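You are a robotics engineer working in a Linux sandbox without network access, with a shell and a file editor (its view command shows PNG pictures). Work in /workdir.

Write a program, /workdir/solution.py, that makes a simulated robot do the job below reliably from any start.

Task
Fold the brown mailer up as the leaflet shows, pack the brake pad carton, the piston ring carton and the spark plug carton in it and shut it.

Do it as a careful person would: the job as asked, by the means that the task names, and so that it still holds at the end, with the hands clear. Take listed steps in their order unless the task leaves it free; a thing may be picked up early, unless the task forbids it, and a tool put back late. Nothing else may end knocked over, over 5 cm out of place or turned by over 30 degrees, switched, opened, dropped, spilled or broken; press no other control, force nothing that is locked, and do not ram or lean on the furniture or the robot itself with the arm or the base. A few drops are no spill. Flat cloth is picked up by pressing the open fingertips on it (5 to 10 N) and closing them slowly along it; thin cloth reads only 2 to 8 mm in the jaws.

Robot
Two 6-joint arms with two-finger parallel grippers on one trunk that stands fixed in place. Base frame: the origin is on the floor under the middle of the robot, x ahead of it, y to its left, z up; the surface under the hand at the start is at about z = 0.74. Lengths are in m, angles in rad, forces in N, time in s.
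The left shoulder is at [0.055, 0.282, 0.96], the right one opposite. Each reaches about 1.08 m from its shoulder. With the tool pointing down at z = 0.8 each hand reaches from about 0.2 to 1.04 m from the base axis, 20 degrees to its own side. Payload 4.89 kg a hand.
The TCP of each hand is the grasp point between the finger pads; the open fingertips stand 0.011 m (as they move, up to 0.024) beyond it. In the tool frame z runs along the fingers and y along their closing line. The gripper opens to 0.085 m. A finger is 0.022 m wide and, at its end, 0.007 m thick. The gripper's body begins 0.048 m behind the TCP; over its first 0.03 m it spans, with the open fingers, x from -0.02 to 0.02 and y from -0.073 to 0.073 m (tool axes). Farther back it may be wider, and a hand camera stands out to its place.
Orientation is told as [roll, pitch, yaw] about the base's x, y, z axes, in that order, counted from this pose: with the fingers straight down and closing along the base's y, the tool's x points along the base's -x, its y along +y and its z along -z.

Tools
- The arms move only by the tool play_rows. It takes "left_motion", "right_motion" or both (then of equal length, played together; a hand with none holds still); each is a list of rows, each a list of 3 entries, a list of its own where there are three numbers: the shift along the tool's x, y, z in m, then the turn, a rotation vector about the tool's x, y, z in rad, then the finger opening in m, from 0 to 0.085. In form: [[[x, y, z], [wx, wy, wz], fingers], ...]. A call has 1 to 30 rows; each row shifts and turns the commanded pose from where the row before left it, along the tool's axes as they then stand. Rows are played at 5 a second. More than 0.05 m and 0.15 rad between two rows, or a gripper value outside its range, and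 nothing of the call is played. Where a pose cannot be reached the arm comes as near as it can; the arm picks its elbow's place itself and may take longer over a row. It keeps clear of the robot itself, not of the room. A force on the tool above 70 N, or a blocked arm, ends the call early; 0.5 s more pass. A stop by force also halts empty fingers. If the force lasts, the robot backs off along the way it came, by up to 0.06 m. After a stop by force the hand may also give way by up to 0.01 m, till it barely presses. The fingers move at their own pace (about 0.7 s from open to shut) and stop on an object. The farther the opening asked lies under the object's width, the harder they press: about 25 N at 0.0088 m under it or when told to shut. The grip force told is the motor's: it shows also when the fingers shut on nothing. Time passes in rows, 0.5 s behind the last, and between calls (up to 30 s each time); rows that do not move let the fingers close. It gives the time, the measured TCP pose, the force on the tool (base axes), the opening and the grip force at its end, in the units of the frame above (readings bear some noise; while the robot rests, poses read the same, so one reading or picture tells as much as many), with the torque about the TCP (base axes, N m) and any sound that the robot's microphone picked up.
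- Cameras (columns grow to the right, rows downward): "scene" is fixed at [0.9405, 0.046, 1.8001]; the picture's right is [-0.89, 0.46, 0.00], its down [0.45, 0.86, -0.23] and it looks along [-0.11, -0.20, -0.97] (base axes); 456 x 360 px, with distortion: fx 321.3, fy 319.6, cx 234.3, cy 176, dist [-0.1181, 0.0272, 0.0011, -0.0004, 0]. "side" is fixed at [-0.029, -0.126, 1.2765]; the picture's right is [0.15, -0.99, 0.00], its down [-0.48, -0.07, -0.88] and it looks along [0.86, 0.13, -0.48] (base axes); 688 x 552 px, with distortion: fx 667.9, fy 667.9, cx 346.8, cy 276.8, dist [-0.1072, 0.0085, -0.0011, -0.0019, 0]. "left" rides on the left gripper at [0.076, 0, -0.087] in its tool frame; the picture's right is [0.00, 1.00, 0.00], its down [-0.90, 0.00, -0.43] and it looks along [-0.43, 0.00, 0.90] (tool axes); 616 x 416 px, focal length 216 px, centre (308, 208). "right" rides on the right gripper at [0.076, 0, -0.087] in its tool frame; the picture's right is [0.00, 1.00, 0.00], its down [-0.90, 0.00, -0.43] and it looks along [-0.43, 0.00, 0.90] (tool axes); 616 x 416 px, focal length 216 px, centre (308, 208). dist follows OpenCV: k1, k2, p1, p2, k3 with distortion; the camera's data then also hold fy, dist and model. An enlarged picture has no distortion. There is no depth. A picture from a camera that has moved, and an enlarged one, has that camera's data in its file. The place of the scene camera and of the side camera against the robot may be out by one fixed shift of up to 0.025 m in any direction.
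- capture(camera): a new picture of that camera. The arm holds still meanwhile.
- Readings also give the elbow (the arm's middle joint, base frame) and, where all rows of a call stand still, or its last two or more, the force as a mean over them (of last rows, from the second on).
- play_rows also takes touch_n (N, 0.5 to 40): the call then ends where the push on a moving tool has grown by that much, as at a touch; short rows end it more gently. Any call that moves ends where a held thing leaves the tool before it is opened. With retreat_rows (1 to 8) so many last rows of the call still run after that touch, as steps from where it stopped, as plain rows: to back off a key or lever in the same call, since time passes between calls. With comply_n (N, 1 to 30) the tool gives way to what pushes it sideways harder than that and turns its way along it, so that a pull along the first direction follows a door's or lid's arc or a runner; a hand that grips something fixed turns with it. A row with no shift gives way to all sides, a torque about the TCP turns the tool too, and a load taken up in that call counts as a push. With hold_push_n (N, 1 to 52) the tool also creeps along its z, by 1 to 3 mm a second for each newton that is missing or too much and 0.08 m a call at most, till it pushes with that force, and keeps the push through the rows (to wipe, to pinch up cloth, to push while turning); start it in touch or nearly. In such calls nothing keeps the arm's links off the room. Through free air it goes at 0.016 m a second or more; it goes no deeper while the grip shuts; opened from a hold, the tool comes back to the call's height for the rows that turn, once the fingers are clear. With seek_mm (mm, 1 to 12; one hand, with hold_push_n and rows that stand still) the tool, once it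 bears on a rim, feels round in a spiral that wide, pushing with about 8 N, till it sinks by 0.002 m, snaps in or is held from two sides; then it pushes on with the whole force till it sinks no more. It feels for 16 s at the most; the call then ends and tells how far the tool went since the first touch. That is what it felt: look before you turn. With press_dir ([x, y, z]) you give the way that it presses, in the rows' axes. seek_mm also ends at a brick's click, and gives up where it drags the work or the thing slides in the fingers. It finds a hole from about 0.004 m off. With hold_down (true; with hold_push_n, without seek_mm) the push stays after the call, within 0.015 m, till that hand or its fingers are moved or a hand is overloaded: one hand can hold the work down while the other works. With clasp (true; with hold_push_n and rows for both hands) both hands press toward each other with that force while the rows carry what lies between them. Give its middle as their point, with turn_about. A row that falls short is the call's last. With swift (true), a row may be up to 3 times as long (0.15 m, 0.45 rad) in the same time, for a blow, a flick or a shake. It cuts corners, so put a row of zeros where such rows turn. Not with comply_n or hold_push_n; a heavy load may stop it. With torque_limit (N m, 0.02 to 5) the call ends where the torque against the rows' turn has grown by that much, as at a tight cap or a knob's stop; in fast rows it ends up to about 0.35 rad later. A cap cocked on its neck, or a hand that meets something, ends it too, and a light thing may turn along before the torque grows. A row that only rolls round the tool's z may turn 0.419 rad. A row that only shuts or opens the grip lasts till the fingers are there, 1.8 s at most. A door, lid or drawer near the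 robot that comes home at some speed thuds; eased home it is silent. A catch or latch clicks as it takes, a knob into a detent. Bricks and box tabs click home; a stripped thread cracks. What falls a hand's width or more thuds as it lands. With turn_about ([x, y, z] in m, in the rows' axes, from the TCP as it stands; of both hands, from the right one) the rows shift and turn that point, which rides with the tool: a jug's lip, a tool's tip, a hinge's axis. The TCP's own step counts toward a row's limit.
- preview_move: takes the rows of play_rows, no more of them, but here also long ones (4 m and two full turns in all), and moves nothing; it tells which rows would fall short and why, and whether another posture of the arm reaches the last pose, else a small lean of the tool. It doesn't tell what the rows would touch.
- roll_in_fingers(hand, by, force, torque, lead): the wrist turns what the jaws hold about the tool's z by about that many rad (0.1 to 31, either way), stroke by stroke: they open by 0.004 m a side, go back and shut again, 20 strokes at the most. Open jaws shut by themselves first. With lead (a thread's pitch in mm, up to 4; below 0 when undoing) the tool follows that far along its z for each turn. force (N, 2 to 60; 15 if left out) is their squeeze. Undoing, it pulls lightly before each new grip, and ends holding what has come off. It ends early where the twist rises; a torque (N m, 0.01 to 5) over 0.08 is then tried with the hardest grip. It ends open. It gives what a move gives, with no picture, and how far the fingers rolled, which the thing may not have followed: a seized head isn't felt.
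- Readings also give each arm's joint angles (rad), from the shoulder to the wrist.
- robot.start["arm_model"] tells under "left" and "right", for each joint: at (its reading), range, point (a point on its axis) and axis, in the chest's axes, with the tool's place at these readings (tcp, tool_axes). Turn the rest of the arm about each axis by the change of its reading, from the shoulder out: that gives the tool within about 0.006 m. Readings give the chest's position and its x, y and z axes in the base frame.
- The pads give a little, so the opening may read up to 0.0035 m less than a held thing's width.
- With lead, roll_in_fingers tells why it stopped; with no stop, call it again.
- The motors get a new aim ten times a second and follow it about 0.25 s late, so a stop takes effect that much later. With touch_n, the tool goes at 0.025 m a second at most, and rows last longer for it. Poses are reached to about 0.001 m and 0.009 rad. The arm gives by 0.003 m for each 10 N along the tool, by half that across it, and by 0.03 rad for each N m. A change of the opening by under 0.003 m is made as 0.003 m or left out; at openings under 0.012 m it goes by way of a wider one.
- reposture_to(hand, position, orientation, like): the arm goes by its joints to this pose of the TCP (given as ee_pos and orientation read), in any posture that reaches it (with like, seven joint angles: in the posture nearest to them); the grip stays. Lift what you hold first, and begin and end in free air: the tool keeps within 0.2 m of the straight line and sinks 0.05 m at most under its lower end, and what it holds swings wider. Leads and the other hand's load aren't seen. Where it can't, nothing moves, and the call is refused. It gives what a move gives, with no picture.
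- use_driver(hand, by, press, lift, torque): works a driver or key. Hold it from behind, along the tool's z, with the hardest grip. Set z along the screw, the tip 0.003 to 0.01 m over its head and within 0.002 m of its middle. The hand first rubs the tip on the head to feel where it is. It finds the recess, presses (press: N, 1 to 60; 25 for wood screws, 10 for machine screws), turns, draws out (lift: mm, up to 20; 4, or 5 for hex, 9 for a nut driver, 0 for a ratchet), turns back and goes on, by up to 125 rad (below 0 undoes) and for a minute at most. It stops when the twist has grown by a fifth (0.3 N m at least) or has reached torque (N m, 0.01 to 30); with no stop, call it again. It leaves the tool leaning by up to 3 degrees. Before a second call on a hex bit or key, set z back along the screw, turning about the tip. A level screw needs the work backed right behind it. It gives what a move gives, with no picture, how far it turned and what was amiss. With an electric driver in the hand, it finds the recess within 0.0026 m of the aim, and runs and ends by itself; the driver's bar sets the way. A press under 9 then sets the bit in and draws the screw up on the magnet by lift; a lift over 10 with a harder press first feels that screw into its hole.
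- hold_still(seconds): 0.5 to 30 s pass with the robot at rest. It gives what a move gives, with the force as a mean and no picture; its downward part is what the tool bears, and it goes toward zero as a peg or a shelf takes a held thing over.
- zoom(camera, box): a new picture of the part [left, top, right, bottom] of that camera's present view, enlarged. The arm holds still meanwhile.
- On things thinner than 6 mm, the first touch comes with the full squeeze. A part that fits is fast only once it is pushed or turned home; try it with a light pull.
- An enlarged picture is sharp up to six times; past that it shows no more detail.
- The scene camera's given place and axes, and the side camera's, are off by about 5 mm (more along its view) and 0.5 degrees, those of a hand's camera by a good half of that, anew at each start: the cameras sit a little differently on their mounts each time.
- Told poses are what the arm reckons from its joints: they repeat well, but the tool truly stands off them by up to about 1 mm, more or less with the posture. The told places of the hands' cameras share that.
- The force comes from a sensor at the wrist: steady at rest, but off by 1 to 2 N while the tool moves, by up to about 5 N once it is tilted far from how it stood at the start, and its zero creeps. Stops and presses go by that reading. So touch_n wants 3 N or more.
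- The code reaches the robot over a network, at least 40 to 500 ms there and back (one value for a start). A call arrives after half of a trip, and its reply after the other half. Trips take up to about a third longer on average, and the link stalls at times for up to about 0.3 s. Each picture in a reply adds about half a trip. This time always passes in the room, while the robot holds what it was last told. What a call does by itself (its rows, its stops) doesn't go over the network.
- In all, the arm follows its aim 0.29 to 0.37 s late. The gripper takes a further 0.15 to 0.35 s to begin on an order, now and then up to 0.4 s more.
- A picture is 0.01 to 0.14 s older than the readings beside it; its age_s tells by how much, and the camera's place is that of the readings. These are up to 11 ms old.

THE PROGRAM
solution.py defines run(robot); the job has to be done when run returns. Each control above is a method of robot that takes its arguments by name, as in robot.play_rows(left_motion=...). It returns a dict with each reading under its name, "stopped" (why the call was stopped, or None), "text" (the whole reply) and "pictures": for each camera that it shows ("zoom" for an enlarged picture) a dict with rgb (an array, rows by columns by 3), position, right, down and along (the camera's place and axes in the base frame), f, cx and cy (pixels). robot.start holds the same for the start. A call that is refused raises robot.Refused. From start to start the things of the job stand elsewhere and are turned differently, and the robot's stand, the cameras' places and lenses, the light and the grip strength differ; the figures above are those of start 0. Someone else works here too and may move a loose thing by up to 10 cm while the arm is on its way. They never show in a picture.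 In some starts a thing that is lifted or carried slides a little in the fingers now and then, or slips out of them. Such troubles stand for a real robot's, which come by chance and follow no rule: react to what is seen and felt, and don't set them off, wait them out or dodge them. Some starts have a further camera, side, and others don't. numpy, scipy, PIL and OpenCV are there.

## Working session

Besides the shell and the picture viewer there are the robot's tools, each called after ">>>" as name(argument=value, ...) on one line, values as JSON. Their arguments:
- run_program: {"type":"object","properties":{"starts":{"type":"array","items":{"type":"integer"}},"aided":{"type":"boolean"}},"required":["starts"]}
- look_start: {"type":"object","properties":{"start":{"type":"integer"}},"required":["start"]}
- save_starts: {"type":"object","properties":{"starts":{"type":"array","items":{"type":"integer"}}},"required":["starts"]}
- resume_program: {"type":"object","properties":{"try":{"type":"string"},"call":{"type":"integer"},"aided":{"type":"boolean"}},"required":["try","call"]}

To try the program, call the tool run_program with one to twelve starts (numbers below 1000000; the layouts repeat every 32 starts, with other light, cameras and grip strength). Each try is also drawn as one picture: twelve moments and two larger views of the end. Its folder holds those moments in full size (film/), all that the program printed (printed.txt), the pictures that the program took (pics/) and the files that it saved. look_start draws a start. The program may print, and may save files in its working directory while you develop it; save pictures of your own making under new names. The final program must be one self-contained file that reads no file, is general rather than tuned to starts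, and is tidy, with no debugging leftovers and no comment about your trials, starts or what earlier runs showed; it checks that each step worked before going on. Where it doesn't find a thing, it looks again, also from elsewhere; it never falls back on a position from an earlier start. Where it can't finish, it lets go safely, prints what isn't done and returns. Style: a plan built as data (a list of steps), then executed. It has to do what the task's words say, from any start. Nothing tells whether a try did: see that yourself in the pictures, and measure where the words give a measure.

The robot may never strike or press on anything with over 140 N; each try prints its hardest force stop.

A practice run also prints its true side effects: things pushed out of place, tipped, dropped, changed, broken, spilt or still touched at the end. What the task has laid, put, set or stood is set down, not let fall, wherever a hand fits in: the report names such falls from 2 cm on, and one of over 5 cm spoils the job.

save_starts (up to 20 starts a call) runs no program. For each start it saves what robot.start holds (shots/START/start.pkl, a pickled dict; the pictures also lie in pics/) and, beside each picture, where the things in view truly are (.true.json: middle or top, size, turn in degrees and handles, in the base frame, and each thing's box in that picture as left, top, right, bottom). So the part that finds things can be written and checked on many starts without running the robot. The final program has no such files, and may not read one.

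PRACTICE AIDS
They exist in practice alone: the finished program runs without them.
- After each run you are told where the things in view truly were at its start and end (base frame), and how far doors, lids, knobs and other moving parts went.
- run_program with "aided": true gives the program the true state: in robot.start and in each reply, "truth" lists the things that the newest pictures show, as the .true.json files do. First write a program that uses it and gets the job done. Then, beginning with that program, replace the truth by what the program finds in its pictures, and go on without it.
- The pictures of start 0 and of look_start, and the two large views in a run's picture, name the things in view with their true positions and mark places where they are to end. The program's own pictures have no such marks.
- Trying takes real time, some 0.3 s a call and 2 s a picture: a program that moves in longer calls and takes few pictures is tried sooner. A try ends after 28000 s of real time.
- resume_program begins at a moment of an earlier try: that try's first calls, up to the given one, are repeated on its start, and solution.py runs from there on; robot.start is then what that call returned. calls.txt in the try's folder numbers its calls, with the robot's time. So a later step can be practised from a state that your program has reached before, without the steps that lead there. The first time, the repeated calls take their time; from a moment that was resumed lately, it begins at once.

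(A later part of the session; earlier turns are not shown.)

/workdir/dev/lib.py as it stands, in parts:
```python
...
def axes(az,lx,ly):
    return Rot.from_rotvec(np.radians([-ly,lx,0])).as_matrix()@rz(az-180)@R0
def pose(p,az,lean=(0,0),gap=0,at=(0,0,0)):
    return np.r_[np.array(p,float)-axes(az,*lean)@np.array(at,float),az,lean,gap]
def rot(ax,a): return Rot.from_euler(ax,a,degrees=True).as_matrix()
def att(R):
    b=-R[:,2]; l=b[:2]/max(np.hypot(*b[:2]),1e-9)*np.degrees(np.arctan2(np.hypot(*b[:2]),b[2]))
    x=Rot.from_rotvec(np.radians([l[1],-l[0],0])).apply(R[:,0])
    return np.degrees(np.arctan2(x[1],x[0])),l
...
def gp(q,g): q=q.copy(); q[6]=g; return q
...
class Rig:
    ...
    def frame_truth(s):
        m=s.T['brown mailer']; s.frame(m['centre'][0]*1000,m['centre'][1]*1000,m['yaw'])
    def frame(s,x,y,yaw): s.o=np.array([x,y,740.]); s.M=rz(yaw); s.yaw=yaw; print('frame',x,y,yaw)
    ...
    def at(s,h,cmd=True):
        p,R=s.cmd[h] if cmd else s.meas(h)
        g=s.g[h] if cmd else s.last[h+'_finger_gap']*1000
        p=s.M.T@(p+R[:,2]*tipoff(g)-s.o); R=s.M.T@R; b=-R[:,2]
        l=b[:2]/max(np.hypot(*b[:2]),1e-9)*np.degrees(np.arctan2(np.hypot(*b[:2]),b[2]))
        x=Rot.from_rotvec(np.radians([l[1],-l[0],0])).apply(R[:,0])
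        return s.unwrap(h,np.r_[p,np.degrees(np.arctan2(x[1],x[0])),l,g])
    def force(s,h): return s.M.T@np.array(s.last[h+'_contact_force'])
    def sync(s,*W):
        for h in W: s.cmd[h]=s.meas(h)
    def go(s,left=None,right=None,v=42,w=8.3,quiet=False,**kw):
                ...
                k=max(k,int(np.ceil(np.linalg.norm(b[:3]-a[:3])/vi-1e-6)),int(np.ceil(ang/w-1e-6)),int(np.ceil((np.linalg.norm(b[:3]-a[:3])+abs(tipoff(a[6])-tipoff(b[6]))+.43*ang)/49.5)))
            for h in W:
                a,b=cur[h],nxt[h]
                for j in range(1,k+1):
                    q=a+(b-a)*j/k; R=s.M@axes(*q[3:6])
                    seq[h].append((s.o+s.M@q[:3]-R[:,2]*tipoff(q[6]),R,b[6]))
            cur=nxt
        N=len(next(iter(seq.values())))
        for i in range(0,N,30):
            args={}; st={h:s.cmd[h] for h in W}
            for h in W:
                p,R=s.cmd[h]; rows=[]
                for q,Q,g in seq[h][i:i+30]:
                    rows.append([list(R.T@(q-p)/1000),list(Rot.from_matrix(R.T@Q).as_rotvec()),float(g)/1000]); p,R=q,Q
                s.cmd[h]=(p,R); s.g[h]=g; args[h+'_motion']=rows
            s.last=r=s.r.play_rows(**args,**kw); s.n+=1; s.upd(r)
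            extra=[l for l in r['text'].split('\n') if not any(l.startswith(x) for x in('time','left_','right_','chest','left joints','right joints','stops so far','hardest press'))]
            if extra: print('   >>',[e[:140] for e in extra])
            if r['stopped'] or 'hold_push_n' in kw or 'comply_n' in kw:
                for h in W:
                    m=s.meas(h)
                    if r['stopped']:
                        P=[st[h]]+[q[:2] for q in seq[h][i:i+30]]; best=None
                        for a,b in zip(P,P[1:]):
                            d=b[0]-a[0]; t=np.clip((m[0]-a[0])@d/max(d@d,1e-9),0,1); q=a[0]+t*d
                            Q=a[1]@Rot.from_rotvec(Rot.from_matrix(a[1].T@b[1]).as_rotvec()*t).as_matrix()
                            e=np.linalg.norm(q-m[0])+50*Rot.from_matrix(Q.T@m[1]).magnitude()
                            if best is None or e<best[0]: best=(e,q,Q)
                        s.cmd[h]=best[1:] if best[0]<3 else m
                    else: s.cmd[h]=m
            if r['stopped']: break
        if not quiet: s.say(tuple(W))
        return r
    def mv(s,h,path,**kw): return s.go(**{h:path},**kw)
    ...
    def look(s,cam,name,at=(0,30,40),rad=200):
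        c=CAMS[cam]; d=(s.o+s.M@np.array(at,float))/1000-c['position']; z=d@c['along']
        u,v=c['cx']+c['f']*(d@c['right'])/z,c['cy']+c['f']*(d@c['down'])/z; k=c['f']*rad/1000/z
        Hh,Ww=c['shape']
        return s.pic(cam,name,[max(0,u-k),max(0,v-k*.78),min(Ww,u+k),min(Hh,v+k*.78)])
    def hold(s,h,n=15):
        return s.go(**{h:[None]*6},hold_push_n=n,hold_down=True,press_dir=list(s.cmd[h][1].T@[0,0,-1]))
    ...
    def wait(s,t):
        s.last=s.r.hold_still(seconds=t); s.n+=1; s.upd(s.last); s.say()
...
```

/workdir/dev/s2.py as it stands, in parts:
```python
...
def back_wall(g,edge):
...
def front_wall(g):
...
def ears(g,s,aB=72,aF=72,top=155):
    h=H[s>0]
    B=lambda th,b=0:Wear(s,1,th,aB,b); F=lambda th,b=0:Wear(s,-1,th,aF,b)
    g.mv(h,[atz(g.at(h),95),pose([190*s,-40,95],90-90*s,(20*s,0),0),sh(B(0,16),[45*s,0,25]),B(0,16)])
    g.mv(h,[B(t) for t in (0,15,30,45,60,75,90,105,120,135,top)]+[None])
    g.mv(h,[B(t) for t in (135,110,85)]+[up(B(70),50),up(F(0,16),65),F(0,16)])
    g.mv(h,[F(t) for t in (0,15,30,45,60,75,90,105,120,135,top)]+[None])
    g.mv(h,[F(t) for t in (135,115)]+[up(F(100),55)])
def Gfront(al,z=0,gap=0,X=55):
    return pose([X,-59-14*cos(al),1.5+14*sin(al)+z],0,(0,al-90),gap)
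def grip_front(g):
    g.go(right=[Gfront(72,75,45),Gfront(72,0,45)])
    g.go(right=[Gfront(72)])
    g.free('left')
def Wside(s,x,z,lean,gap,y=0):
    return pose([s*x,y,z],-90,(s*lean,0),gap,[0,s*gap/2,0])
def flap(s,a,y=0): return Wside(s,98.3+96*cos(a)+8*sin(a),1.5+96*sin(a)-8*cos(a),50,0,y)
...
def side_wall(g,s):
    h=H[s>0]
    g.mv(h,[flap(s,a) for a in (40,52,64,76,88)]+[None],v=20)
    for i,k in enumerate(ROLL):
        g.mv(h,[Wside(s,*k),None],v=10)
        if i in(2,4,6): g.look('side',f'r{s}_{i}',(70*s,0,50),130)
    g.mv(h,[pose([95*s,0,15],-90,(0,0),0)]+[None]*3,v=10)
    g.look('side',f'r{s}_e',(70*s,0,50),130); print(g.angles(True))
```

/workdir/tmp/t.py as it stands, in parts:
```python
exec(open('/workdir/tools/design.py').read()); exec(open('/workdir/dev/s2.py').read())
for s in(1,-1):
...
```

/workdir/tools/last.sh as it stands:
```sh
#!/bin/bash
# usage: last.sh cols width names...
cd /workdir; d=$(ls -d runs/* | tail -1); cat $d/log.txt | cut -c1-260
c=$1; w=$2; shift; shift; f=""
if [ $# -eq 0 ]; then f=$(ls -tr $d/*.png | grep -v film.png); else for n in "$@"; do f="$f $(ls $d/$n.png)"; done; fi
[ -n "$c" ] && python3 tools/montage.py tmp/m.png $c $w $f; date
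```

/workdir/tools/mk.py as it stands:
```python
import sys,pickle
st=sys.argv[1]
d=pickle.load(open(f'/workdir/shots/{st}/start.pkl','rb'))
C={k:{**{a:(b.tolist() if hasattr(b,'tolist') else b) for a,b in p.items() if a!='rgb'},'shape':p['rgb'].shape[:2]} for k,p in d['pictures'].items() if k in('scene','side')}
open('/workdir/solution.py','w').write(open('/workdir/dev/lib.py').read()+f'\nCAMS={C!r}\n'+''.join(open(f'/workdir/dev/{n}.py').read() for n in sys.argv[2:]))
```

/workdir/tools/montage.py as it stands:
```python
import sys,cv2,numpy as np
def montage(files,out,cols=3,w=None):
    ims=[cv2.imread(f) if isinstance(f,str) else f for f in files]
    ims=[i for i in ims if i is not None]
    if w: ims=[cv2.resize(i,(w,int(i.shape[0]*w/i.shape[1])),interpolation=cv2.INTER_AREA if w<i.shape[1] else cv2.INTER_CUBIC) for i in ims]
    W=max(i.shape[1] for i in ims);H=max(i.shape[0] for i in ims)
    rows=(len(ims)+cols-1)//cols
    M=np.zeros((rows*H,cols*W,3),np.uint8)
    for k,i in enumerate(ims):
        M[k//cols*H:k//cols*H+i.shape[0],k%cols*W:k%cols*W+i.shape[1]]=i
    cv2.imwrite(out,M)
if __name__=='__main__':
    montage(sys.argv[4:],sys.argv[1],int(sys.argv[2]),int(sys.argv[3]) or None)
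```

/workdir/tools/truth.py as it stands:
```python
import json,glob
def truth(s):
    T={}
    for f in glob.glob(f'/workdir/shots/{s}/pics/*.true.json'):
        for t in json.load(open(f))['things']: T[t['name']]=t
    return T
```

```bash
cd /workdir && python3 - <<'E'
s=open('dev/lib.py').read()
s=s.replace("        for i in range(0,N,30):\n            args={}","        i=-30\n        while i+30<N:\n            i+=30\n            args={}")
s=s.replace("            if r['stopped']: break\n","            if r['stopped'] and 'left the tool' in r['text']:\n                import re; i+=int(re.search(r'row (\\d+)',r['text']+' row 30').group(1))-31; s.sync(*W); continue\n            if r['stopped']: break\n")
s=s.replace("""                for q,Q,g in seq[h][i:i+30]:
                    rows.append([list(R.T@(q-p)/1000),list(Rot.from_matrix(R.T@Q).as_rotvec()),float(g)/1000]); p,R=q,Q""",
"""                for q,Q,g in seq[h][i:i+30]:
                    d=R.T@(q-p); w_=Rot.from_matrix(R.T@Q).as_rotvec(); d*=min(1,49.9/(np.linalg.norm(d)+1e-9)); w_*=min(1,.1499/(np.linalg.norm(w_)+1e-9))
                    rows.append([list(d/1000),list(w_),float(g)/1000]); p,R=p+R@d,R@Rot.from_rotvec(w_).as_matrix()""")
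open('dev/lib.py','w').write(s)
E
cat > dev/e7.py <<'E'
def run(robot):
    g=Rig(robot); g.frame_truth(); g.wait(.5); g.sync(*H)
    back_wall(g,200-(g.o[0]+g.o[1])*.7071); g.frame_truth()
    front_wall(g); g.frame_truth(); ears(g,1); g.frame_truth()
    g.look('side','a',(0,0,50),220)
    grip_front(g); g.frame_truth(); ears(g,-1)
    g.go(left=[Wside(-1,245,60,50,0,-10),Wside(-1,240,10,50,0,-10)],right=[Gfront(68,20),Gfront(68,42)])
    g.go(left=[Wside(-1,194,10,50,0,-10),None],v=15)
    g.look('side','b',(0,0,50),260)
    g.go(left=[flap(-1,20,-10),flap(-1,28),None],right=[Gfront(72,0),Gfront(88,0),None],v=12)
    side_wall(g,-1)
E
python3 tools/mk.py 4 s2 e7 && ATPOSE=1 python3 tools/fake.py 4 554 276 0
```

```text
#5 t10 back_wall:163 reach 94 q7 54 hands 177 V 270 table -15
#6 t12 back_wall:164 reach 102 q7 39 hands 182 V 270 table -15
#8 t18 back_wall:166 reach 259 q7 98 hands 29 V 599 table 62
#10 t23 back_wall:168 reach 104 q7 39 hands 193 V 270 table -5
#14 t36 front_wall:177 reach 114 q7 60 hands 24 V 250 table 25
#15 t38 front_wall:178 reach 114 q7 61 hands 24 V 237 table 36
#17 t46 ears:189 reach 106 q7 148 hands 29 V 442 table 29
#22 t55 grip_front:196 reach 224 q7 141 hands 21 V 273 table 24
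#23 t56 grip_front:197 reach 224 q7 140 hands 25 V 246 table 28
#24 t58 grip_front:198 reach 157 q7 84 hands 24 V 504 table 31
#25 t62 ears:188 reach 147 q7 84 hands 24 V 600 table 24
calls 48 time 98
```

>>> resume_program(try="018_start4", call=4, aided=true)

```text
start 4: the program ran to its end; ended at 126 s after 49 calls; force stops 0; side effects: mailer front is still touched; mailer left side is still touched; mailer left inner is still touched; picture: runs/024_start4/film.png
truly, at the start (base frame, m): brown mailer middle [0.633, -0.188, 0.741], turned -47.0 degrees; brake pad carton middle [0.471, 0.099, 0.751], turned 166.0 degrees; brown mailer inside top [0.636, -0.185, 0.743], turned -47.0 degrees; piston ring carton middle [0.753, 0.129, 0.749], turned 156.0 degrees; spark plug carton middle [0.861, -0.26, 0.752], turned -55.0 degrees; brown mailer left back ear middle [0.611, -0.043, 0.741], turned to 0.0 degrees (shut 90.0, open 0.0); brown mailer left inner wall middle [0.507, -0.054, 0.741], turned to 0.0 degrees (shut 90.0, open 0.0); brown mailer left lid wing middle [0.684, 0.007, 0.741], turned to 0.0 degrees (shut 90.0, open 0.0); brown mailer front wall middle [0.571, -0.247, 0.741], turned to 0.0 degrees (shut 90.0, open 0.0); brown mailer left wall top middle [0.527, -0.076, 0.741], turned to 0.0 degrees (shut 90.0, open 0.0); brown mailer left outer wall middle [0.547, -0.097, 0.741], turned to -0.0 degrees (shut 90.0, open 0.0); brown mailer right front ear middle [0.655, -0.334, 0.741], turned to -0.0 degrees (shut 90.0, open 0.0); brown mailer left front ear middle [0.489, -0.158, 0.741], turned to -0.0 degrees (shut 90.0, open 0.0); brown mailer right outer wall middle [0.719, -0.279, 0.741], turned to -0.0 degrees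 (shut 90.0, open 0.0); brown mailer right wall top middle [0.74, -0.301, 0.741], turned to 0.0 degrees (shut 90.0, open 0.0); brown mailer lid middle [0.756, -0.072, 0.741], turned to -0.0 degrees (shut 90.0, open 0.0)
truly, at the end (base frame, m): brown mailer middle [0.585, -0.201, 0.741], turned -46.0 degrees; brake pad carton middle [0.471, 0.099, 0.751], turned 166.0 degrees; brown mailer inside top [0.588, -0.198, 0.743], turned -46.0 degrees; piston ring carton middle [0.753, 0.129, 0.749], turned 156.0 degrees; spark plug carton middle [0.861, -0.26, 0.752], turned -55.0 degrees; brown mailer left wall top middle [0.517, -0.13, 0.798], turned to 7.9 degrees (shut 90.0, open 0.0); brown mailer left inner wall middle [0.535, -0.148, 0.792], turned to 102.2 degrees (shut 90.0, open 0.0); brown mailer left outer wall middle [0.517, -0.13, 0.768], turned to 90.1 degrees (shut 90.0, open 0.0); brown mailer right front ear middle [0.629, -0.297, 0.768], turned to 78.1 degrees (shut 90.0, open 0.0); brown mailer left front ear middle [0.495, -0.155, 0.768], turned to 89.7 degrees (shut 90.0, open 0.0); brown mailer front wall middle [0.541, -0.242, 0.768], turned to 87.9 degrees (shut 90.0, open 0.0); brown mailer left back ear middle [0.554, -0.1, 0.776], turned to 90.0 degrees (shut 90.0, open 0.0); brown mailer right outer wall middle [0.671, -0.292, 0.742], turned to 0.5 degrees (shut 90.0, open 0.0); brown mailer left lid wing middle [0.589, -0.051, 0.843], turned to 9.0 degrees (shut 90.0, open 0.0); brown mailer right back ear middle [0.688, -0.241, 0.775], turned to 78.5 degrees (shut 90.0, open 0.0); brown mailer back wall middle [0.636, -0.152, 0.765], turned to 63.4 degrees (shut 90.0, open 0.0)
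truly, parts that move: brown mailer left back ear turns from 90 (shut) to 0 (open) degrees: 0 at the start, -3.4 to 144.2 on the way, 90 at the end; brown mailer left inner wall turns from 90 (shut) to 0 (open) degrees: 0 at the start, -38.7 to 102.2 on the way, 102.2 at the end; brown mailer left lid wing turns from 90 (shut) to 0 (open) degrees: 0 at the start, 0 to 20.4 on the way, 9 at the end; brown mailer front wall turns from 90 (shut) to 0 (open) degrees: 0 at the start, -2.8 to 133.9 on the way, 87.9 at the end; brown mailer left wall top turns from 90 (shut) to 0 (open) degrees: 0 at the start, -20.6 to 28.8 on the way, 7.9 at the end; brown mailer left outer wall turns from 90 (shut) to 0 (open) degrees: -0 at the start, -0 to 91.2 on the way, 90.1 at the end; brown mailer right front ear turns from 90 (shut) to 0 (open) degrees: -0 at the start, -0 to 150.7 on the way, 78.1 at the end; brown mailer left front ear turns from 90 (shut) to 0 (open) degrees: -0 at the start, -0.1 to 157.6 on the way, 89.7 at the end
```

```bash
cd /workdir && tools/last.sh 3 420
```

```text
frame 587.0 -197.0 -46.0
#1 t10 L -193,-23,25.9 F -0,0,0 g0 R 167,-15,26.7 F -0,-0,-0 g0 | @(0,0,2) 0
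#2 t14 L -149,175,38.3 F -1,1,2 g0 R 0,-95,12.7 F 2,-4,1 g85 | 
#3 t17 R 0,-95,-3.1 F 1,-4,4 g85 | F=-3 @(-1,-8,29) 0 tilt22
#4 t18 L -113,175,38.4 F -1,1,2 g0 | @(-1,-8,29) 0 tilt21
#5 t22 R 1,-12,17.2 F 2,-4,8 g85 ERR1,0,3 | F=2 B=10 Lid=5 LW=11 @(2,-6,8) -1 tilt6
#6 t24 R 1,-12,11.6 F 1,-4,20 g86 | B=15 Lid=8 LW=20 @(2,-6,1) -1
#7 t28 L -76,78,95.8 F -2,3,4 g0 | B=81 LW=9
#8 t31 L -60,6,58.9 F 1,5,8 g0 ERR0,1,3 | B=136 Lid=3 LBE=-3
#9 t35 L -187,120,109.5 F -1,1,2 g0 | B=66 Lid=1 LBE=-1
frame 584.0 -202.0 -47.0
#11 t42 L -42,5,6.1 F 0,0,0 g71 R 56,-108,-15.1 F 1,-4,0 g0 | @(-1,2,1) 0
#12 t44 L -41,4,2.9 F -3,0,25 g73 | 
#13 t47 R 55,-100,24.0 F 3,-8,-3 g0 | F=42 @(-0,3,1) 1
#14 t50 R 55,-34,25.2 F 2,-6,5 g0 ERR0,-1,4 | F=134
#15 t52 R 56,-120,85.8 F 2,-2,1 g0 | F=70
frame 586.0 -200.0 -46.0
#16 t57 R 135,93,15.9 F -1,-1,2 g0 | @(0,0,1) 0
#17 t61 R 64,39,32.8 F 1,-3,2 g0 | B=64 RBE=146
#18 t64 R 136,-94,15.5 F -0,-1,1 g0 | B=62
#19 t68 R 64,-40,33.5 F 1,-1,2 g0 | F=64 RFE=151 RBE=79
#20 t70 R 101,-27,91.9 F 0,-1,1 g0 | RFE=78
frame 586.0 -200.0 -46.0
  pic a 
#22 t72 R 55,-64,15.0 F 1,-1,0 g46 | 
#23 t74 R 56,-64,14.6 F 2,0,1 g3 | F=72 @(1,-1,1) 0
   >> ['stopped in row 3 (left hand): the held thing left the tool; the commanded pose is now the measured one']
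frame 585.0 -201.0 -46.0
#26 t81 L -135,94,16.5 F -1,-0,2 g0 | @(0,0,2) 0
#27 t85 L -64,39,33.5 F -1,0,2 g0 | B=64 LBE=144 @(-0,1,2) 0
#28 t88 L -135,-93,16.3 F -0,-0,1 g0 | LBE=75 @(-1,1,2) 0
#29 t91 L -63,-40,33.6 F -1,0,1 g0 | B=62 LFE=158
#30 t93 L -99,-27,92.9 F 0,-0,1 g0 | LFE=82
#31 t97 L -240,-10,10.7 F -1,0,2 g0 R 55,-65,56.2 F 0,-2,0 g3 | F=48 @(-1,-5,23) 0 tilt21
#32 t99 L -195,-10,9.8 F -7,2,0 g0 | F=51 LO=25 LT=-21 LI=-38 @(2,-3,27) 0 tilt17
  pic b 
#34 t103 L -187,-0,40.8 F -2,1,1 g0 R 55,-60,15.7 F 2,-1,1 g3 | F=88 B=60 LO=36 LT=-0 LI=-6 @(-1,-1,2) 0
#35 t106 L -109,-0,98.1 F -2,1,2 g0 | LFE=89 LBE=87 LO=86 LT=4 LI=-4
#36 t108 L -123,-0,77.5 F -2,1,3 g56 | LBE=89 LO=90
#37 t110 L -111,-0,78.9 F -2,0,2 g55 | LBE=91 LT=8 LI=6 @(-1,-1,2) 0 tilt1
#38 t111 L -96,-0,74.6 F -2,0,2 g55 | LT=14 LI=22 @(0,0,2) 0
  pic r-1_2 
#40 t114 L -85,-1,60.8 F -2,1,5 g56 | LBE=95 LT=29 LI=35
#41 t116 L -79,-1,45.3 F -3,-1,8 g54 ERR0,-1,2 | LFE=91 LT=26 LI=67
  pic r-1_4 
#43 t118 L -78,-1,43.7 F -2,-1,18 g47 ERR2,-1,10 | B=62 LFE=110 LO=91 LT=14 LI=90 @(0,0,1) 0
#44 t120 L -78,-1,45.7 F -4,-2,34 g41 ERR4,-1,19 | LBE=92 LT=10 LI=98
  pic r-1_6 
#46 t122 L -79,-1,48.0 F -1,-1,48 g37 ERR9,-1,28 | LFE=112 LT=8 LI=101
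#47 t124 L -80,-1,48.0 F 11,-2,54 g37 ERR13,-1,32 | LFE=90 LBE=90
#48 t126 L -80,-1,48.0 F 18,-2,54 g37 ERR15,-1,33 | B=63
  pic r-1_e 
F=88 B=63 LFE=90 RFE=78 LBE=90 RBE=78 LO=90 LT=8 LI=102 LW=9
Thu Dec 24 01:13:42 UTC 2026
```

View /workdir/tmp/m.png

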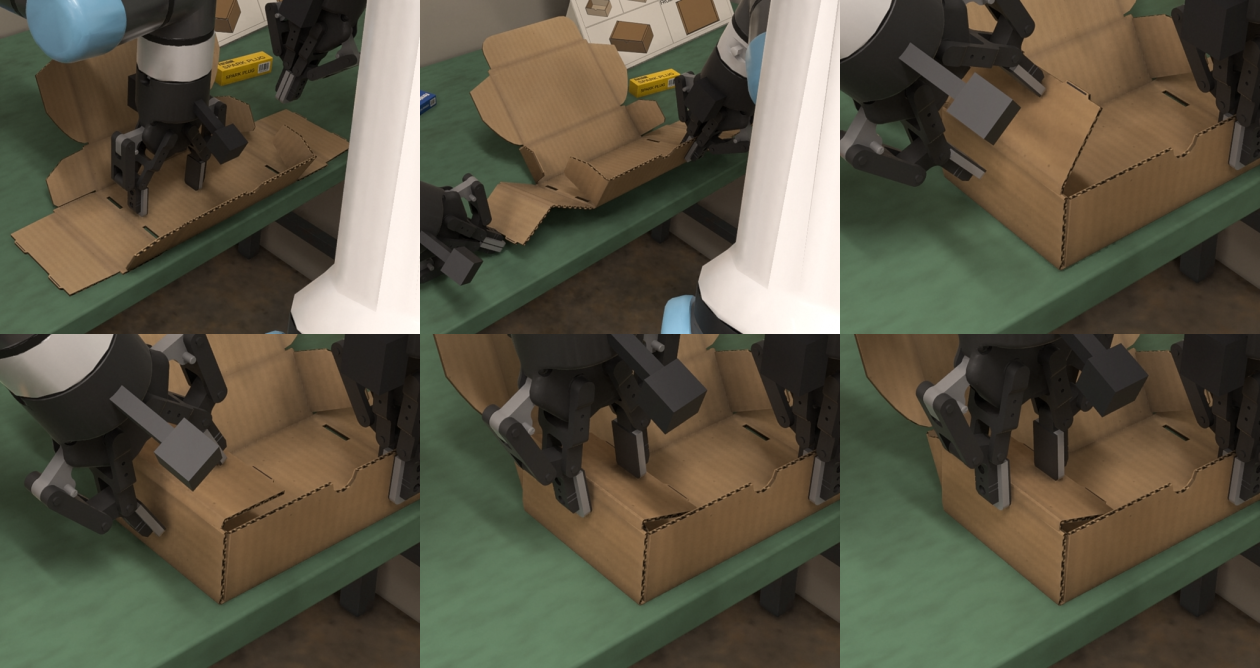

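```bash
cd /workdir
grep -n -E "F=1[3-9][0-9]|'front wall': 1[3-9][0-9]|front.{0,8}1[3-9][0-9]" runs/0*/log.txt runs/0*/printed.txt 2>/dev/null | cut -c1-220 | head -30; cat runs/024_start4/calls.txt | sed -n '8,50p' | awk '{printf "%s:%s ",$1,$2}'
```

```text
runs/012_start13/log.txt:18:#18 t43 L 2.4,9.1,7.0 F -4,2,34 g86 ERR2,4,-0 R 27.7,-36.6,27.8 F 5,-4,4 g0 | F=130 @(1,4,1) -45 tilt0
runs/012_start13/log.txt:19:  pic b F=130 @(1,4,1) -45 tilt0
runs/013_start13/log.txt:5:#5 t59 L 0.3,29.8,5.7 F -1,-7,26 g88 R 29.5,-29.4,14.2 F 2,-8,14 g0 ERR1,-1,7 | F=138 LFE=-7 RFE=-7 RBE=1 @(1,24,1) -46 tilt0
runs/013_start13/log.txt:7:#7 t65 L 0.3,30.6,5.8 F -1,-6,25 g88 R 29.1,-27.9,11.2 F -1,-10,30 g0 ERR1,-0,15 | F=145 LFE=-21 RFE=-21 RBE=1 @(1,24,1) -46 tilt0
runs/013_start13/log.txt:8:  pic b F=145 LFE=-23 RFE=-23 RBE=1 @(1,24,1) -46 tilt0
runs/015_start4/log.txt:11:#10 t27 R 27,-34,25.7 F 2,-6,5 g0 | F=134
runs/017_start4/log.txt:43:#23 t51 R 55,-35,23.5 F 3,-6,6 g0 ERR-0,-1,3 | F=134 @(-0,4,1) 1
runs/018_start4/log.txt:26:#23 t52 R 54,-34,24.6 F 1,-6,5 g0 ERR-1,-0,4 | F=133
runs/022_start4/log.txt:21:#20 t54 R 54,-35,25.0 F 3,-7,7 g0 ERR-1,-1,4 | F=135 @(1,2,1) 0
runs/023_start4/log.txt:23:#18 t57 R 54,-33,24.9 F 2,-6,6 g0 ERR-1,0,4 | F=134 @(0,4,1) 1
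runs/024_start4/log.txt:15:#14 t50 R 55,-34,25.2 F 2,-6,5 g0 ERR0,-1,4 | F=134
8:18.4 9:22.2 10:24.4 11:28.0 12:31.0 13:34.8 14:36.4 15:41.6 16:43.8 17:46.8 18:49.6 19:52.1 20:56.9 21:61.2 22:64.4 23:67.8 24:69.6 25:70.0 26:72.0 27:73.8 28:75.2 29:76.5 30:81.2 31:84.6 32:87.8 33:91.3 34:93.1 35:97.0 36:99.1 37:99.5 38:103.2 39:106.3 40:108.1 41:109.7 42:111.3 43:111.7 44:113.5 45:115.7 46:116.1 47:117.8 48:120.1 49:120.5 50:122.3 
```

```bash
cd /workdir && cat >> dev/s2.py <<'E'
def turned(q,ax,a,c):
    Q=rot(ax,a); az,l=att(Q@axes(*q[3:6])); return np.r_[c+Q@(q[:3]-c),az,l,q[6]]
def ear_press(g):
    P=lambda z,gap:pose([103,0,z],0,(0,0),gap)
    g.go(right=[P(85,85),P(62,85)])
    g.go(right=[None]*6,hold_push_n=7)
    for gaps in((80,75,70,65,60),(55,50,45,40),(35,30,26,26)):
        z=g.at('right')[2]
        g.go(right=[P(z-1.2*(i+1),x) for i,x in enumerate(gaps) for _ in(0,1)],hold_push_n=8)
    g.hold('right',14)
E
python3 - <<'E'
s=open('/workdir/dev/s2.py').read()
s=s.replace("""        if i in(2,4,6): g.look('side',f'r{s}_{i}',(70*s,0,50),130)
""","""        if i in(4,6): g.look('side',f'r{s}_{i}',(70*s,0,50),130)
        if g.force(h)[2]>30: return
""")
open('/workdir/dev/s2.py','w').write(s)
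E
cat > dev/e8.py <<'E'
def run(robot):
    g=Rig(robot); g.frame_truth(); g.wait(.5); g.sync(*H)
    q=g.at('right'); c=np.array([98.3,0,0])
    g.go(left=[Wside(-1,245,70,50,0),Wside(-1,240,10,50,0)],right=[None,turned(q,'y',8,c)])
    g.go(left=[Wside(-1,194,10,50,0),None],v=15)
    g.go(left=[flap(-1,14),None],right=[q,gp(q,40)],v=12)
    g.go(right=[Gfront(72,70,40)])
    ear_press(g)
    g.look('side','b',(0,0,50),220)
    side_wall(g,-1)
E
python3 tools/mk.py 4 s2 e8
```

```text
(no output)
```

>>> resume_program(try="024_start4", call=34, aided=true)

```text
start 4: the program ran to its end; ended at 143 s after 26 calls; force stops 0; side effects: mailer is still touched; picture: runs/025_start4/film.png
truly, at the start (base frame, m): brown mailer middle [0.633, -0.188, 0.741], turned -47.0 degrees; brake pad carton middle [0.471, 0.099, 0.751], turned 166.0 degrees; brown mailer inside top [0.636, -0.185, 0.743], turned -47.0 degrees; piston ring carton middle [0.753, 0.129, 0.749], turned 156.0 degrees; spark plug carton middle [0.861, -0.26, 0.752], turned -55.0 degrees; brown mailer left back ear middle [0.611, -0.043, 0.741], turned to 0.0 degrees (shut 90.0, open 0.0); brown mailer left inner wall middle [0.507, -0.054, 0.741], turned to 0.0 degrees (shut 90.0, open 0.0); brown mailer left lid wing middle [0.684, 0.007, 0.741], turned to 0.0 degrees (shut 90.0, open 0.0); brown mailer front wall middle [0.571, -0.247, 0.741], turned to 0.0 degrees (shut 90.0, open 0.0); brown mailer left wall top middle [0.527, -0.076, 0.741], turned to 0.0 degrees (shut 90.0, open 0.0); brown mailer left outer wall middle [0.547, -0.097, 0.741], turned to -0.0 degrees (shut 90.0, open 0.0); brown mailer right front ear middle [0.655, -0.334, 0.741], turned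 to -0.0 degrees (shut 90.0, open 0.0); brown mailer left front ear middle [0.489, -0.158, 0.741], turned to -0.0 degrees (shut 90.0, open 0.0); brown mailer right outer wall middle [0.719, -0.279, 0.741], turned to -0.0 degrees (shut 90.0, open 0.0); brown mailer right wall top middle [0.74, -0.301, 0.741], turned to 0.0 degrees (shut 90.0, open 0.0); brown mailer lid middle [0.756, -0.072, 0.741], turned to -0.0 degrees (shut 90.0, open 0.0)
truly, at the end (base frame, m): brown mailer middle [0.6, -0.214, 0.741], turned -46.0 degrees; brake pad carton middle [0.471, 0.099, 0.751], turned 166.0 degrees; brown mailer inside top [0.603, -0.211, 0.743], turned -46.0 degrees; piston ring carton middle [0.753, 0.129, 0.749], turned 156.0 degrees; spark plug carton middle [0.861, -0.26, 0.752], turned -55.0 degrees; brown mailer left outer wall middle [0.513, -0.124, 0.742], turned to 0.1 degrees (shut 90.0, open 0.0); brown mailer left front ear middle [0.496, -0.171, 0.774], turned to 70.7 degrees (shut 90.0, open 0.0); brown mailer right front ear middle [0.638, -0.317, 0.774], turned to 78.0 degrees (shut 90.0, open 0.0); brown mailer right outer wall middle [0.687, -0.304, 0.742], turned to 0.7 degrees (shut 90.0, open 0.0); brown mailer left back ear middle [0.565, -0.106, 0.776], turned to 74.8 degrees (shut 90.0, open 0.0); brown mailer left wall top middle [0.492, -0.103, 0.742], turned to 1.0 degrees (shut 90.0, open 0.0); brown mailer right back ear middle [0.705, -0.252, 0.776], turned to 78.4 degrees (shut 90.0, open 0.0); brown mailer right wall top middle [0.708, -0.325, 0.742], turned to 0.7 degrees (shut 90.0, open 0.0); brown mailer left inner wall middle [0.472, -0.082, 0.743], turned to 1.1 degrees (shut 90.0, open 0.0); brown mailer right inner wall middle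 [0.728, -0.346, 0.743], turned to 0.5 degrees (shut 90.0, open 0.0); brown mailer front wall middle [0.551, -0.262, 0.766], turned to 69.6 degrees (shut 90.0, open 0.0)
truly, parts that move: brown mailer left back ear turns from 90 (shut) to 0 (open) degrees: 0 at the start, -3.4 to 144.2 on the way, 74.8 at the end; brown mailer left inner wall turns from 90 (shut) to 0 (open) degrees: 0 at the start, 0 to 1.1 on the way, 1.1 at the end; brown mailer left lid wing turns from 90 (shut) to 0 (open) degrees: 0 at the start, 0 to 20.4 on the way, 9 at the end; brown mailer front wall turns from 90 (shut) to 0 (open) degrees: 0 at the start, -2.8 to 133.9 on the way, 69.6 at the end; brown mailer left wall top turns from 90 (shut) to 0 (open) degrees: 0 at the start, -0.1 to 1 on the way, 1 at the end; brown mailer left outer wall turns from 90 (shut) to 0 (open) degrees: -0 at the start, -0 to 0.2 on the way, 0.1 at the end; brown mailer right front ear turns from 90 (shut) to 0 (open) degrees: -0 at the start, -0 to 150.7 on the way, 78 at the end; brown mailer left front ear turns from 90 (shut) to 0 (open) degrees: -0 at the start, -0.1 to 157.6 on the way, 70.7 at the end
```

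```bash
cd /workdir && tools/last.sh 4 330
```

```text
frame 585.0 -200.0 -46.0
#1 t94 L -99,-28,92.5 F 0,0,1 g0 R 56,-63,14.5 F 0,-2,0 g3 | F=72 LFE=82 RFE=78 LBE=75 RBE=79 LW=9 @(0,0,2) 0
#2 t98 L -240,-1,10.6 F -1,1,2 g0 R 59,-63,20.6 F 0,-2,1 g3 | B=61 RO=7 @(1,0,15) 0 tilt8
#3 t100 L -194,-0,10.5 F -1,1,2 g0 | 
#4 t103 L -194,-1,17.3 F -1,1,2 g0 R 56,-63,14.4 F 1,-2,1 g40 | F=70 RO=1 @(21,-0,1) 0
#5 t105 R 55,-64,85.3 F 2,-1,0 g40 | 
#6 t107 R 103,-1,62.7 F 1,-1,1 g85 | 
#7 t109 R 103,-1,52.6 F 0,0,0 g85 | 
#8 t112 R 103,1,19.2 F 0,0,1 g60 | 
#9 t115 R 103,0,3.4 F -0,-3,8 g40 | 
#10 t118 R 103,-1,3.5 F -1,-3,9 g25 | @(20,0,1) 0
#11 t120 R 103,-1,3.4 F -2,-3,14 g25 | 
  pic b 
#13 t124 L -110,-0,97.9 F -1,1,3 g0 | 
#14 t126 L -124,-0,76.9 F -1,1,3 g55 | @(20,1,1) 0
#15 t128 L -111,-1,78.1 F -2,1,3 g55 | 
#16 t129 L -96,-0,73.7 F -1,1,2 g55 | 
#17 t131 L -86,-0,59.8 F -1,0,2 g55 | 
#18 t132 L -80,-1,43.4 F -1,1,2 g55 | 
  pic r-1_4 
#20 t135 L -80,0,34.3 F -1,-0,2 g45 | 
#21 t136 L -83,0,27.8 F -0,0,1 g37 | 
  pic r-1_6 
#23 t138 L -88,-1,20.6 F -0,0,1 g27 | 
#24 t140 L -92,-1,16.6 F -0,0,1 g17 | LFE=77
#25 t142 L -95,-1,15.3 F 0,-0,1 g0 | LFE=71
  pic r-1_e 
F=70 LFE=71 RFE=78 LBE=75 RBE=78 LT=1 LI=1
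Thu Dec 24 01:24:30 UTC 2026
```

View /workdir/tmp/m.png

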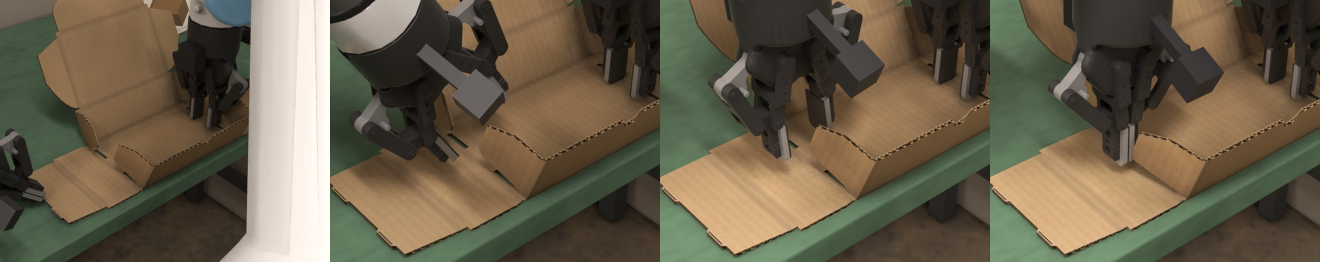

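```bash
cd /workdir && cat > dev/e8.py <<'E'
def run(robot):
    g=Rig(robot); g.frame_truth(); g.wait(.5); g.sync(*H)
    q=Gfront(72); c=np.array([98.3,0,0])
    g.go(left=[Wside(-1,245,70,50,0),Wside(-1,240,10,50,0)],right=[None,turned(q,'y',8,c)])
    g.go(left=[Wside(-1,194,10,50,0),None],v=15)
    g.go(left=[flap(-1,20),flap(-1,32),None],right=[None,q,None],v=10)
    g.go(left=[flap(-1,a) for a in(45,60,75,90)]+[None],right=[Gfront(85)],v=15)
    g.go(left=[flap(-1,a) for a in(75,60,45,30,22)],right=[None]*4+[q],v=25)
    g.go(right=[gp(q,40)])
    g.go(right=[Gfront(72,70,40)]); g.frame_truth()
    ear_press(g)
    g.look('side','b',(0,0,50),220)
    if g.at('right')[2]>25: side_wall(g,-1)
E
sed -i 's/for a in (40,52,64,76,88)/for a in (28,40,52,64,76,88)/' dev/s2.py; python3 tools/mk.py 4 s2 e8
```

```text
(no output)
```

>>> resume_program(try="024_start4", call=34, aided=true)

```text
start 4: the program ran to its end; ended at 176 s after 29 calls; force stops 0; side effects: mailer left side is still touched; mailer left inner is still touched; mailer right front ear is still touched; mailer right dust is still touched; mailer right back ear is still touched; picture: runs/026_start4/film.png
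truly, at the start (base frame, m): brown mailer middle [0.633, -0.188, 0.741], turned -47.0 degrees; brake pad carton middle [0.471, 0.099, 0.751], turned 166.0 degrees; brown mailer inside top [0.636, -0.185, 0.743], turned -47.0 degrees; piston ring carton middle [0.753, 0.129, 0.749], turned 156.0 degrees; spark plug carton middle [0.861, -0.26, 0.752], turned -55.0 degrees; brown mailer left back ear middle [0.611, -0.043, 0.741], turned to 0.0 degrees (shut 90.0, open 0.0); brown mailer left inner wall middle [0.507, -0.054, 0.741], turned to 0.0 degrees (shut 90.0, open 0.0); brown mailer left lid wing middle [0.684, 0.007, 0.741], turned to 0.0 degrees (shut 90.0, open 0.0); brown mailer front wall middle [0.571, -0.247, 0.741], turned to 0.0 degrees (shut 90.0, open 0.0); brown mailer left wall top middle [0.527, -0.076, 0.741], turned to 0.0 degrees (shut 90.0, open 0.0); brown mailer left outer wall middle [0.547, -0.097, 0.741], turned to -0.0 degrees (shut 90.0, open 0.0); brown mailer right front ear middle [0.655, -0.334, 0.741], turned to -0.0 degrees (shut 90.0, open 0.0); brown mailer left front ear middle [0.489, -0.158, 0.741], turned to -0.0 degrees (shut 90.0, open 0.0); brown mailer right outer wall middle [0.719, -0.279, 0.741], turned to -0.0 degrees (shut 90.0, open 0.0); brown mailer right wall top middle [0.74, -0.301, 0.741], turned to 0.0 degrees (shut 90.0, open 0.0); brown mailer lid middle [0.756, -0.072, 0.741], turned to -0.0 degrees (shut 90.0, open 0.0)
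truly, at the end (base frame, m): brown mailer middle [0.582, -0.194, 0.741], turned -46.0 degrees; brake pad carton middle [0.471, 0.099, 0.751], turned 166.0 degrees; brown mailer inside top [0.585, -0.191, 0.743], turned -46.0 degrees; piston ring carton middle [0.753, 0.129, 0.749], turned 156.0 degrees; spark plug carton middle [0.861, -0.26, 0.752], turned -55.0 degrees; brown mailer left wall top middle [0.515, -0.125, 0.794], turned to 99.0 degrees (shut 90.0, open 0.0); brown mailer left inner wall middle [0.524, -0.135, 0.769], turned to 60.0 degrees (shut 90.0, open 0.0); brown mailer left outer wall middle [0.513, -0.123, 0.768], turned to 88.9 degrees (shut 90.0, open 0.0); brown mailer left front ear middle [0.492, -0.148, 0.766], turned to 89.5 degrees (shut 90.0, open 0.0); brown mailer right front ear middle [0.63, -0.294, 0.766], turned to 66.9 degrees (shut 90.0, open 0.0); brown mailer left back ear middle [0.54, -0.103, 0.767], turned to 89.5 degrees (shut 90.0, open 0.0); brown mailer right back ear middle [0.679, -0.245, 0.767], turned to 69.5 degrees (shut 90.0, open 0.0); brown mailer right outer wall middle [0.669, -0.284, 0.742], turned to 0.8 degrees (shut 90.0, open 0.0); brown mailer right wall top middle [0.69, -0.305, 0.742], turned to 0.8 degrees (shut 90.0, open 0.0); brown mailer right lid wing middle [0.701, -0.227, 0.853], turned to -0.6 degrees (shut 90.0, open 0.0); brown mailer left lid wing middle [0.551, -0.076, 0.854], turned to 8.9 degrees (shut 90.0, open 0.0)
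truly, parts that move: brown mailer left back ear turns from 90 (shut) to 0 (open) degrees: 0 at the start, 0 to 90.1 on the way, 89.5 at the end; brown mailer left inner wall turns from 90 (shut) to 0 (open) degrees: 0 at the start, 0 to 60 on the way, 60 at the end; brown mailer left lid wing turns from 90 (shut) to 0 (open) degrees: 0 at the start, 0 to 9 on the way, 8.9 at the end; brown mailer front wall turns from 90 (shut) to 0 (open) degrees: 0 at the start, 0 to 84.5 on the way, 69.9 at the end; brown mailer left wall top turns from 90 (shut) to 0 (open) degrees: 0 at the start, -0.1 to 100.1 on the way, 99 at the end; brown mailer left outer wall turns from 90 (shut) to 0 (open) degrees: -0 at the start, -0 to 90.5 on the way, 88.9 at the end; brown mailer right front ear turns from 90 (shut) to 0 (open) degrees: -0 at the start, -0 to 78.2 on the way, 66.9 at the end; brown mailer left front ear turns from 90 (shut) to 0 (open) degrees: -0 at the start, -0 to 90 on the way, 89.5 at the end
```

```bash
cd /workdir && tools/last.sh 4 330
```

```text
frame 585.0 -200.0 -46.0
#1 t94 L -99,-28,92.5 F 0,0,1 g0 R 56,-63,14.5 F 0,-2,0 g3 | F=72 LFE=82 RFE=78 LBE=75 RBE=79 LW=9 @(0,0,2) 0
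#2 t99 L -240,-0,10.3 F -1,1,3 g0 R 58,-63,21.1 F 1,-2,1 g3 | B=61 RO=6 @(0,0,15) 0 tilt8
#3 t101 L -194,-0,10.5 F -1,0,3 g0 | 
#4 t104 L -184,-0,45.5 F -1,1,1 g0 R 54,-63,15.5 F 1,-2,1 g3 | LO=28 LT=7 LI=6 RO=1 @(-1,-0,3) 0 tilt1
#5 t106 L -107,-1,98.3 F -2,1,2 g0 R 55,-61,16.3 F 1,-1,1 g3 | F=84 LFE=88 LBE=85 LO=82 LT=6 @(-1,-1,2) 0 tilt1
#6 t109 L -191,-1,30.5 F -1,0,2 g0 R 54,-63,15.2 F 1,-2,0 g3 | F=72 LFE=82 LBE=75 LO=39 LT=1 LI=1 @(-1,-0,2) 0
#7 t111 R 54,-64,15.4 F 1,-1,1 g40 | F=70 @(-1,-0,1) 0
#8 t112 R 54,-64,85.3 F 0,-1,0 g40 | 
frame 584.0 -199.0 -46.0
#9 t114 R 103,0,62.3 F -0,-0,0 g85 | @(0,0,1) 0
#10 t117 R 103,1,56.6 F 2,-0,6 g86 | 
#11 t126 R 103,-0,47.6 F 1,-1,8 g62 | LFE=88 LO=34 @(1,1,2) 0
#12 t138 R 103,-0,42.3 F 1,-1,7 g42 | LFE=83 LO=29 @(1,2,2) 0
#13 t150 R 103,0,36.4 F 2,-2,8 g26 | RFE=76 RBE=77 LO=26
#14 t153 R 104,1,33.6 F 2,0,12 g28 | LO=22 @(1,2,5) 0 tilt2
  pic b 
#16 t157 L -110,-1,97.9 F -2,1,2 g0 | LFE=88 LBE=88 RBE=79 LO=74 RO=7 @(1,2,14) 0 tilt7
#17 t159 L -125,-1,76.6 F -2,1,3 g55 | LO=79 @(1,2,12) 0 tilt6
#18 t161 L -111,-0,78.6 F -2,1,2 g55 | LBE=90 LO=90
#19 t162 L -98,-0,74.4 F -4,0,4 g56 | LFE=90 RBE=78 LT=22 LI=11 RO=5 @(-0,1,10) 0 tilt5
#20 t164 L -86,-1,60.9 F -3,1,4 g57 | RFE=73 RBE=75 LT=39 RO=2 @(-0,1,3) 0 tilt1
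#21 t166 L -81,-1,45.2 F -2,1,5 g57 ERR-1,-1,2 | LT=74 @(-0,1,1) 0
  pic r-1_4 
#23 t168 L -80,-1,37.0 F -0,-0,8 g48 ERR-0,-1,3 | LT=100 LI=14
#24 t170 L -82,-1,30.9 F 1,-1,8 g40 ERR-0,-1,4 | LI=46
  pic r-1_6 
#26 t172 L -84,-1,28.4 F 9,-0,13 g37 ERR3,-1,8 | LI=57
#27 t173 L -88,-0,28.7 F 10,-0,19 g36 ERR5,-0,13 | RFE=69 RBE=72 LI=59 @(-4,2,1) 0
#28 t175 L -90,-0,28.7 F 12,-1,20 g36 ERR5,-0,14 | RFE=67 RBE=70 @(-5,2,1) 0
  pic r-1_e 
LFE=90 RFE=67 LBE=90 RBE=70 LO=89 LT=99 LI=60 LW=9
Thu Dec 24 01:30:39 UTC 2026
```

View /workdir/tmp/m.png

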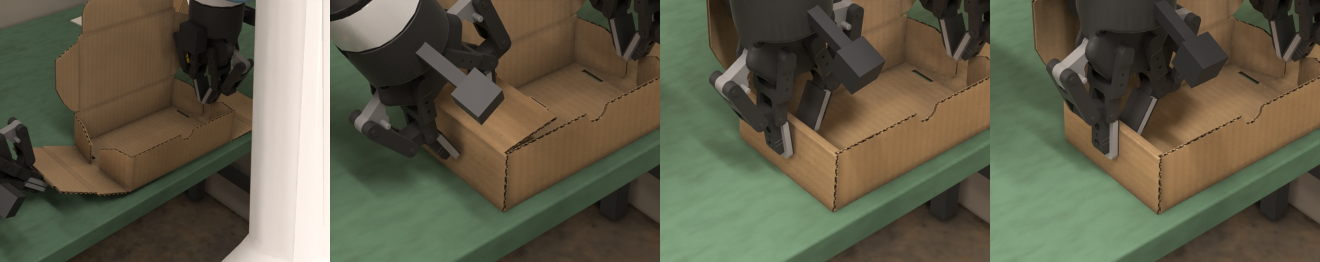

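View /workdir/runs/026_start4/r-1_6.png

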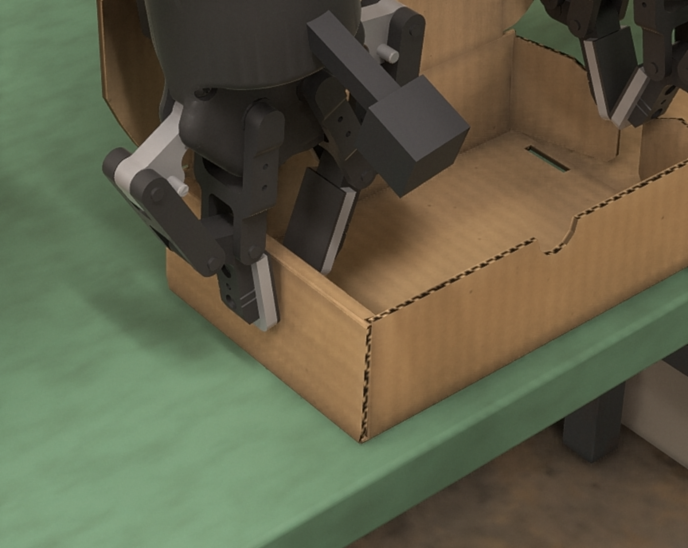

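```bash
cd /workdir && cat runs/026_start4/calls.txt | sed -n '35,70p' | awk '{printf "%s:%s ",$1,$2}'
```

```text
35:94.4 36:99.3 37:101.3 38:103.6 39:106.4 40:109.3 41:111.2 42:112.5 43:114.5 44:116.7 45:125.6 46:138.2 47:150.4 48:153.4 49:153.8 50:157.4 51:159.2 52:160.8 53:162.4 54:164.1 55:165.6 56:166.0 57:167.9 58:169.5 59:169.9 60:171.7 61:173.0 62:174.8 63:175.2 
```

```bash
cd /workdir
cat > dev/e9.py <<'E'
def U(s,gap,z,out=100.): return pose([s*(out-gap/2),0,z],-90,(0,0),gap)
def run(robot):
    g=Rig(robot); g.frame(584,-199,-46); g.g['left']=54; s=-1; h='left'
    for k in[(59,43,22,45),(62,36,10,39)]: g.mv(h,[Wside(s,*k),None],v=10)
    for k in[(30,35),(22,36),(15,38)]: g.mv(h,[U(s,*k),None],v=10)
    g.look('side','a',(70*s,0,50),130)
    g.mv(h,[gp(U(s,10,39),0),None,None],v=10)
    g.look('side','b',(70*s,0,50),130)
    g.mv(h,[U(s,40,39),None,None],v=10)
    g.mv(h,[U(s,40,13),None,None],v=10)
    for k in[(30,13),(22,14),(15,16)]: g.mv(h,[U(s,*k),None],v=10)
    g.mv(h,[gp(U(s,10,16),0),None,None],v=10)
    g.look('side','c',(70*s,0,50),130)
    g.mv(h,[gp(U(s,10,16),30),None,None],v=10)
    g.look('side','d',(70*s,0,50),130)
E
python3 tools/mk.py 4 s2 e9
```

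```text
(no output)
```

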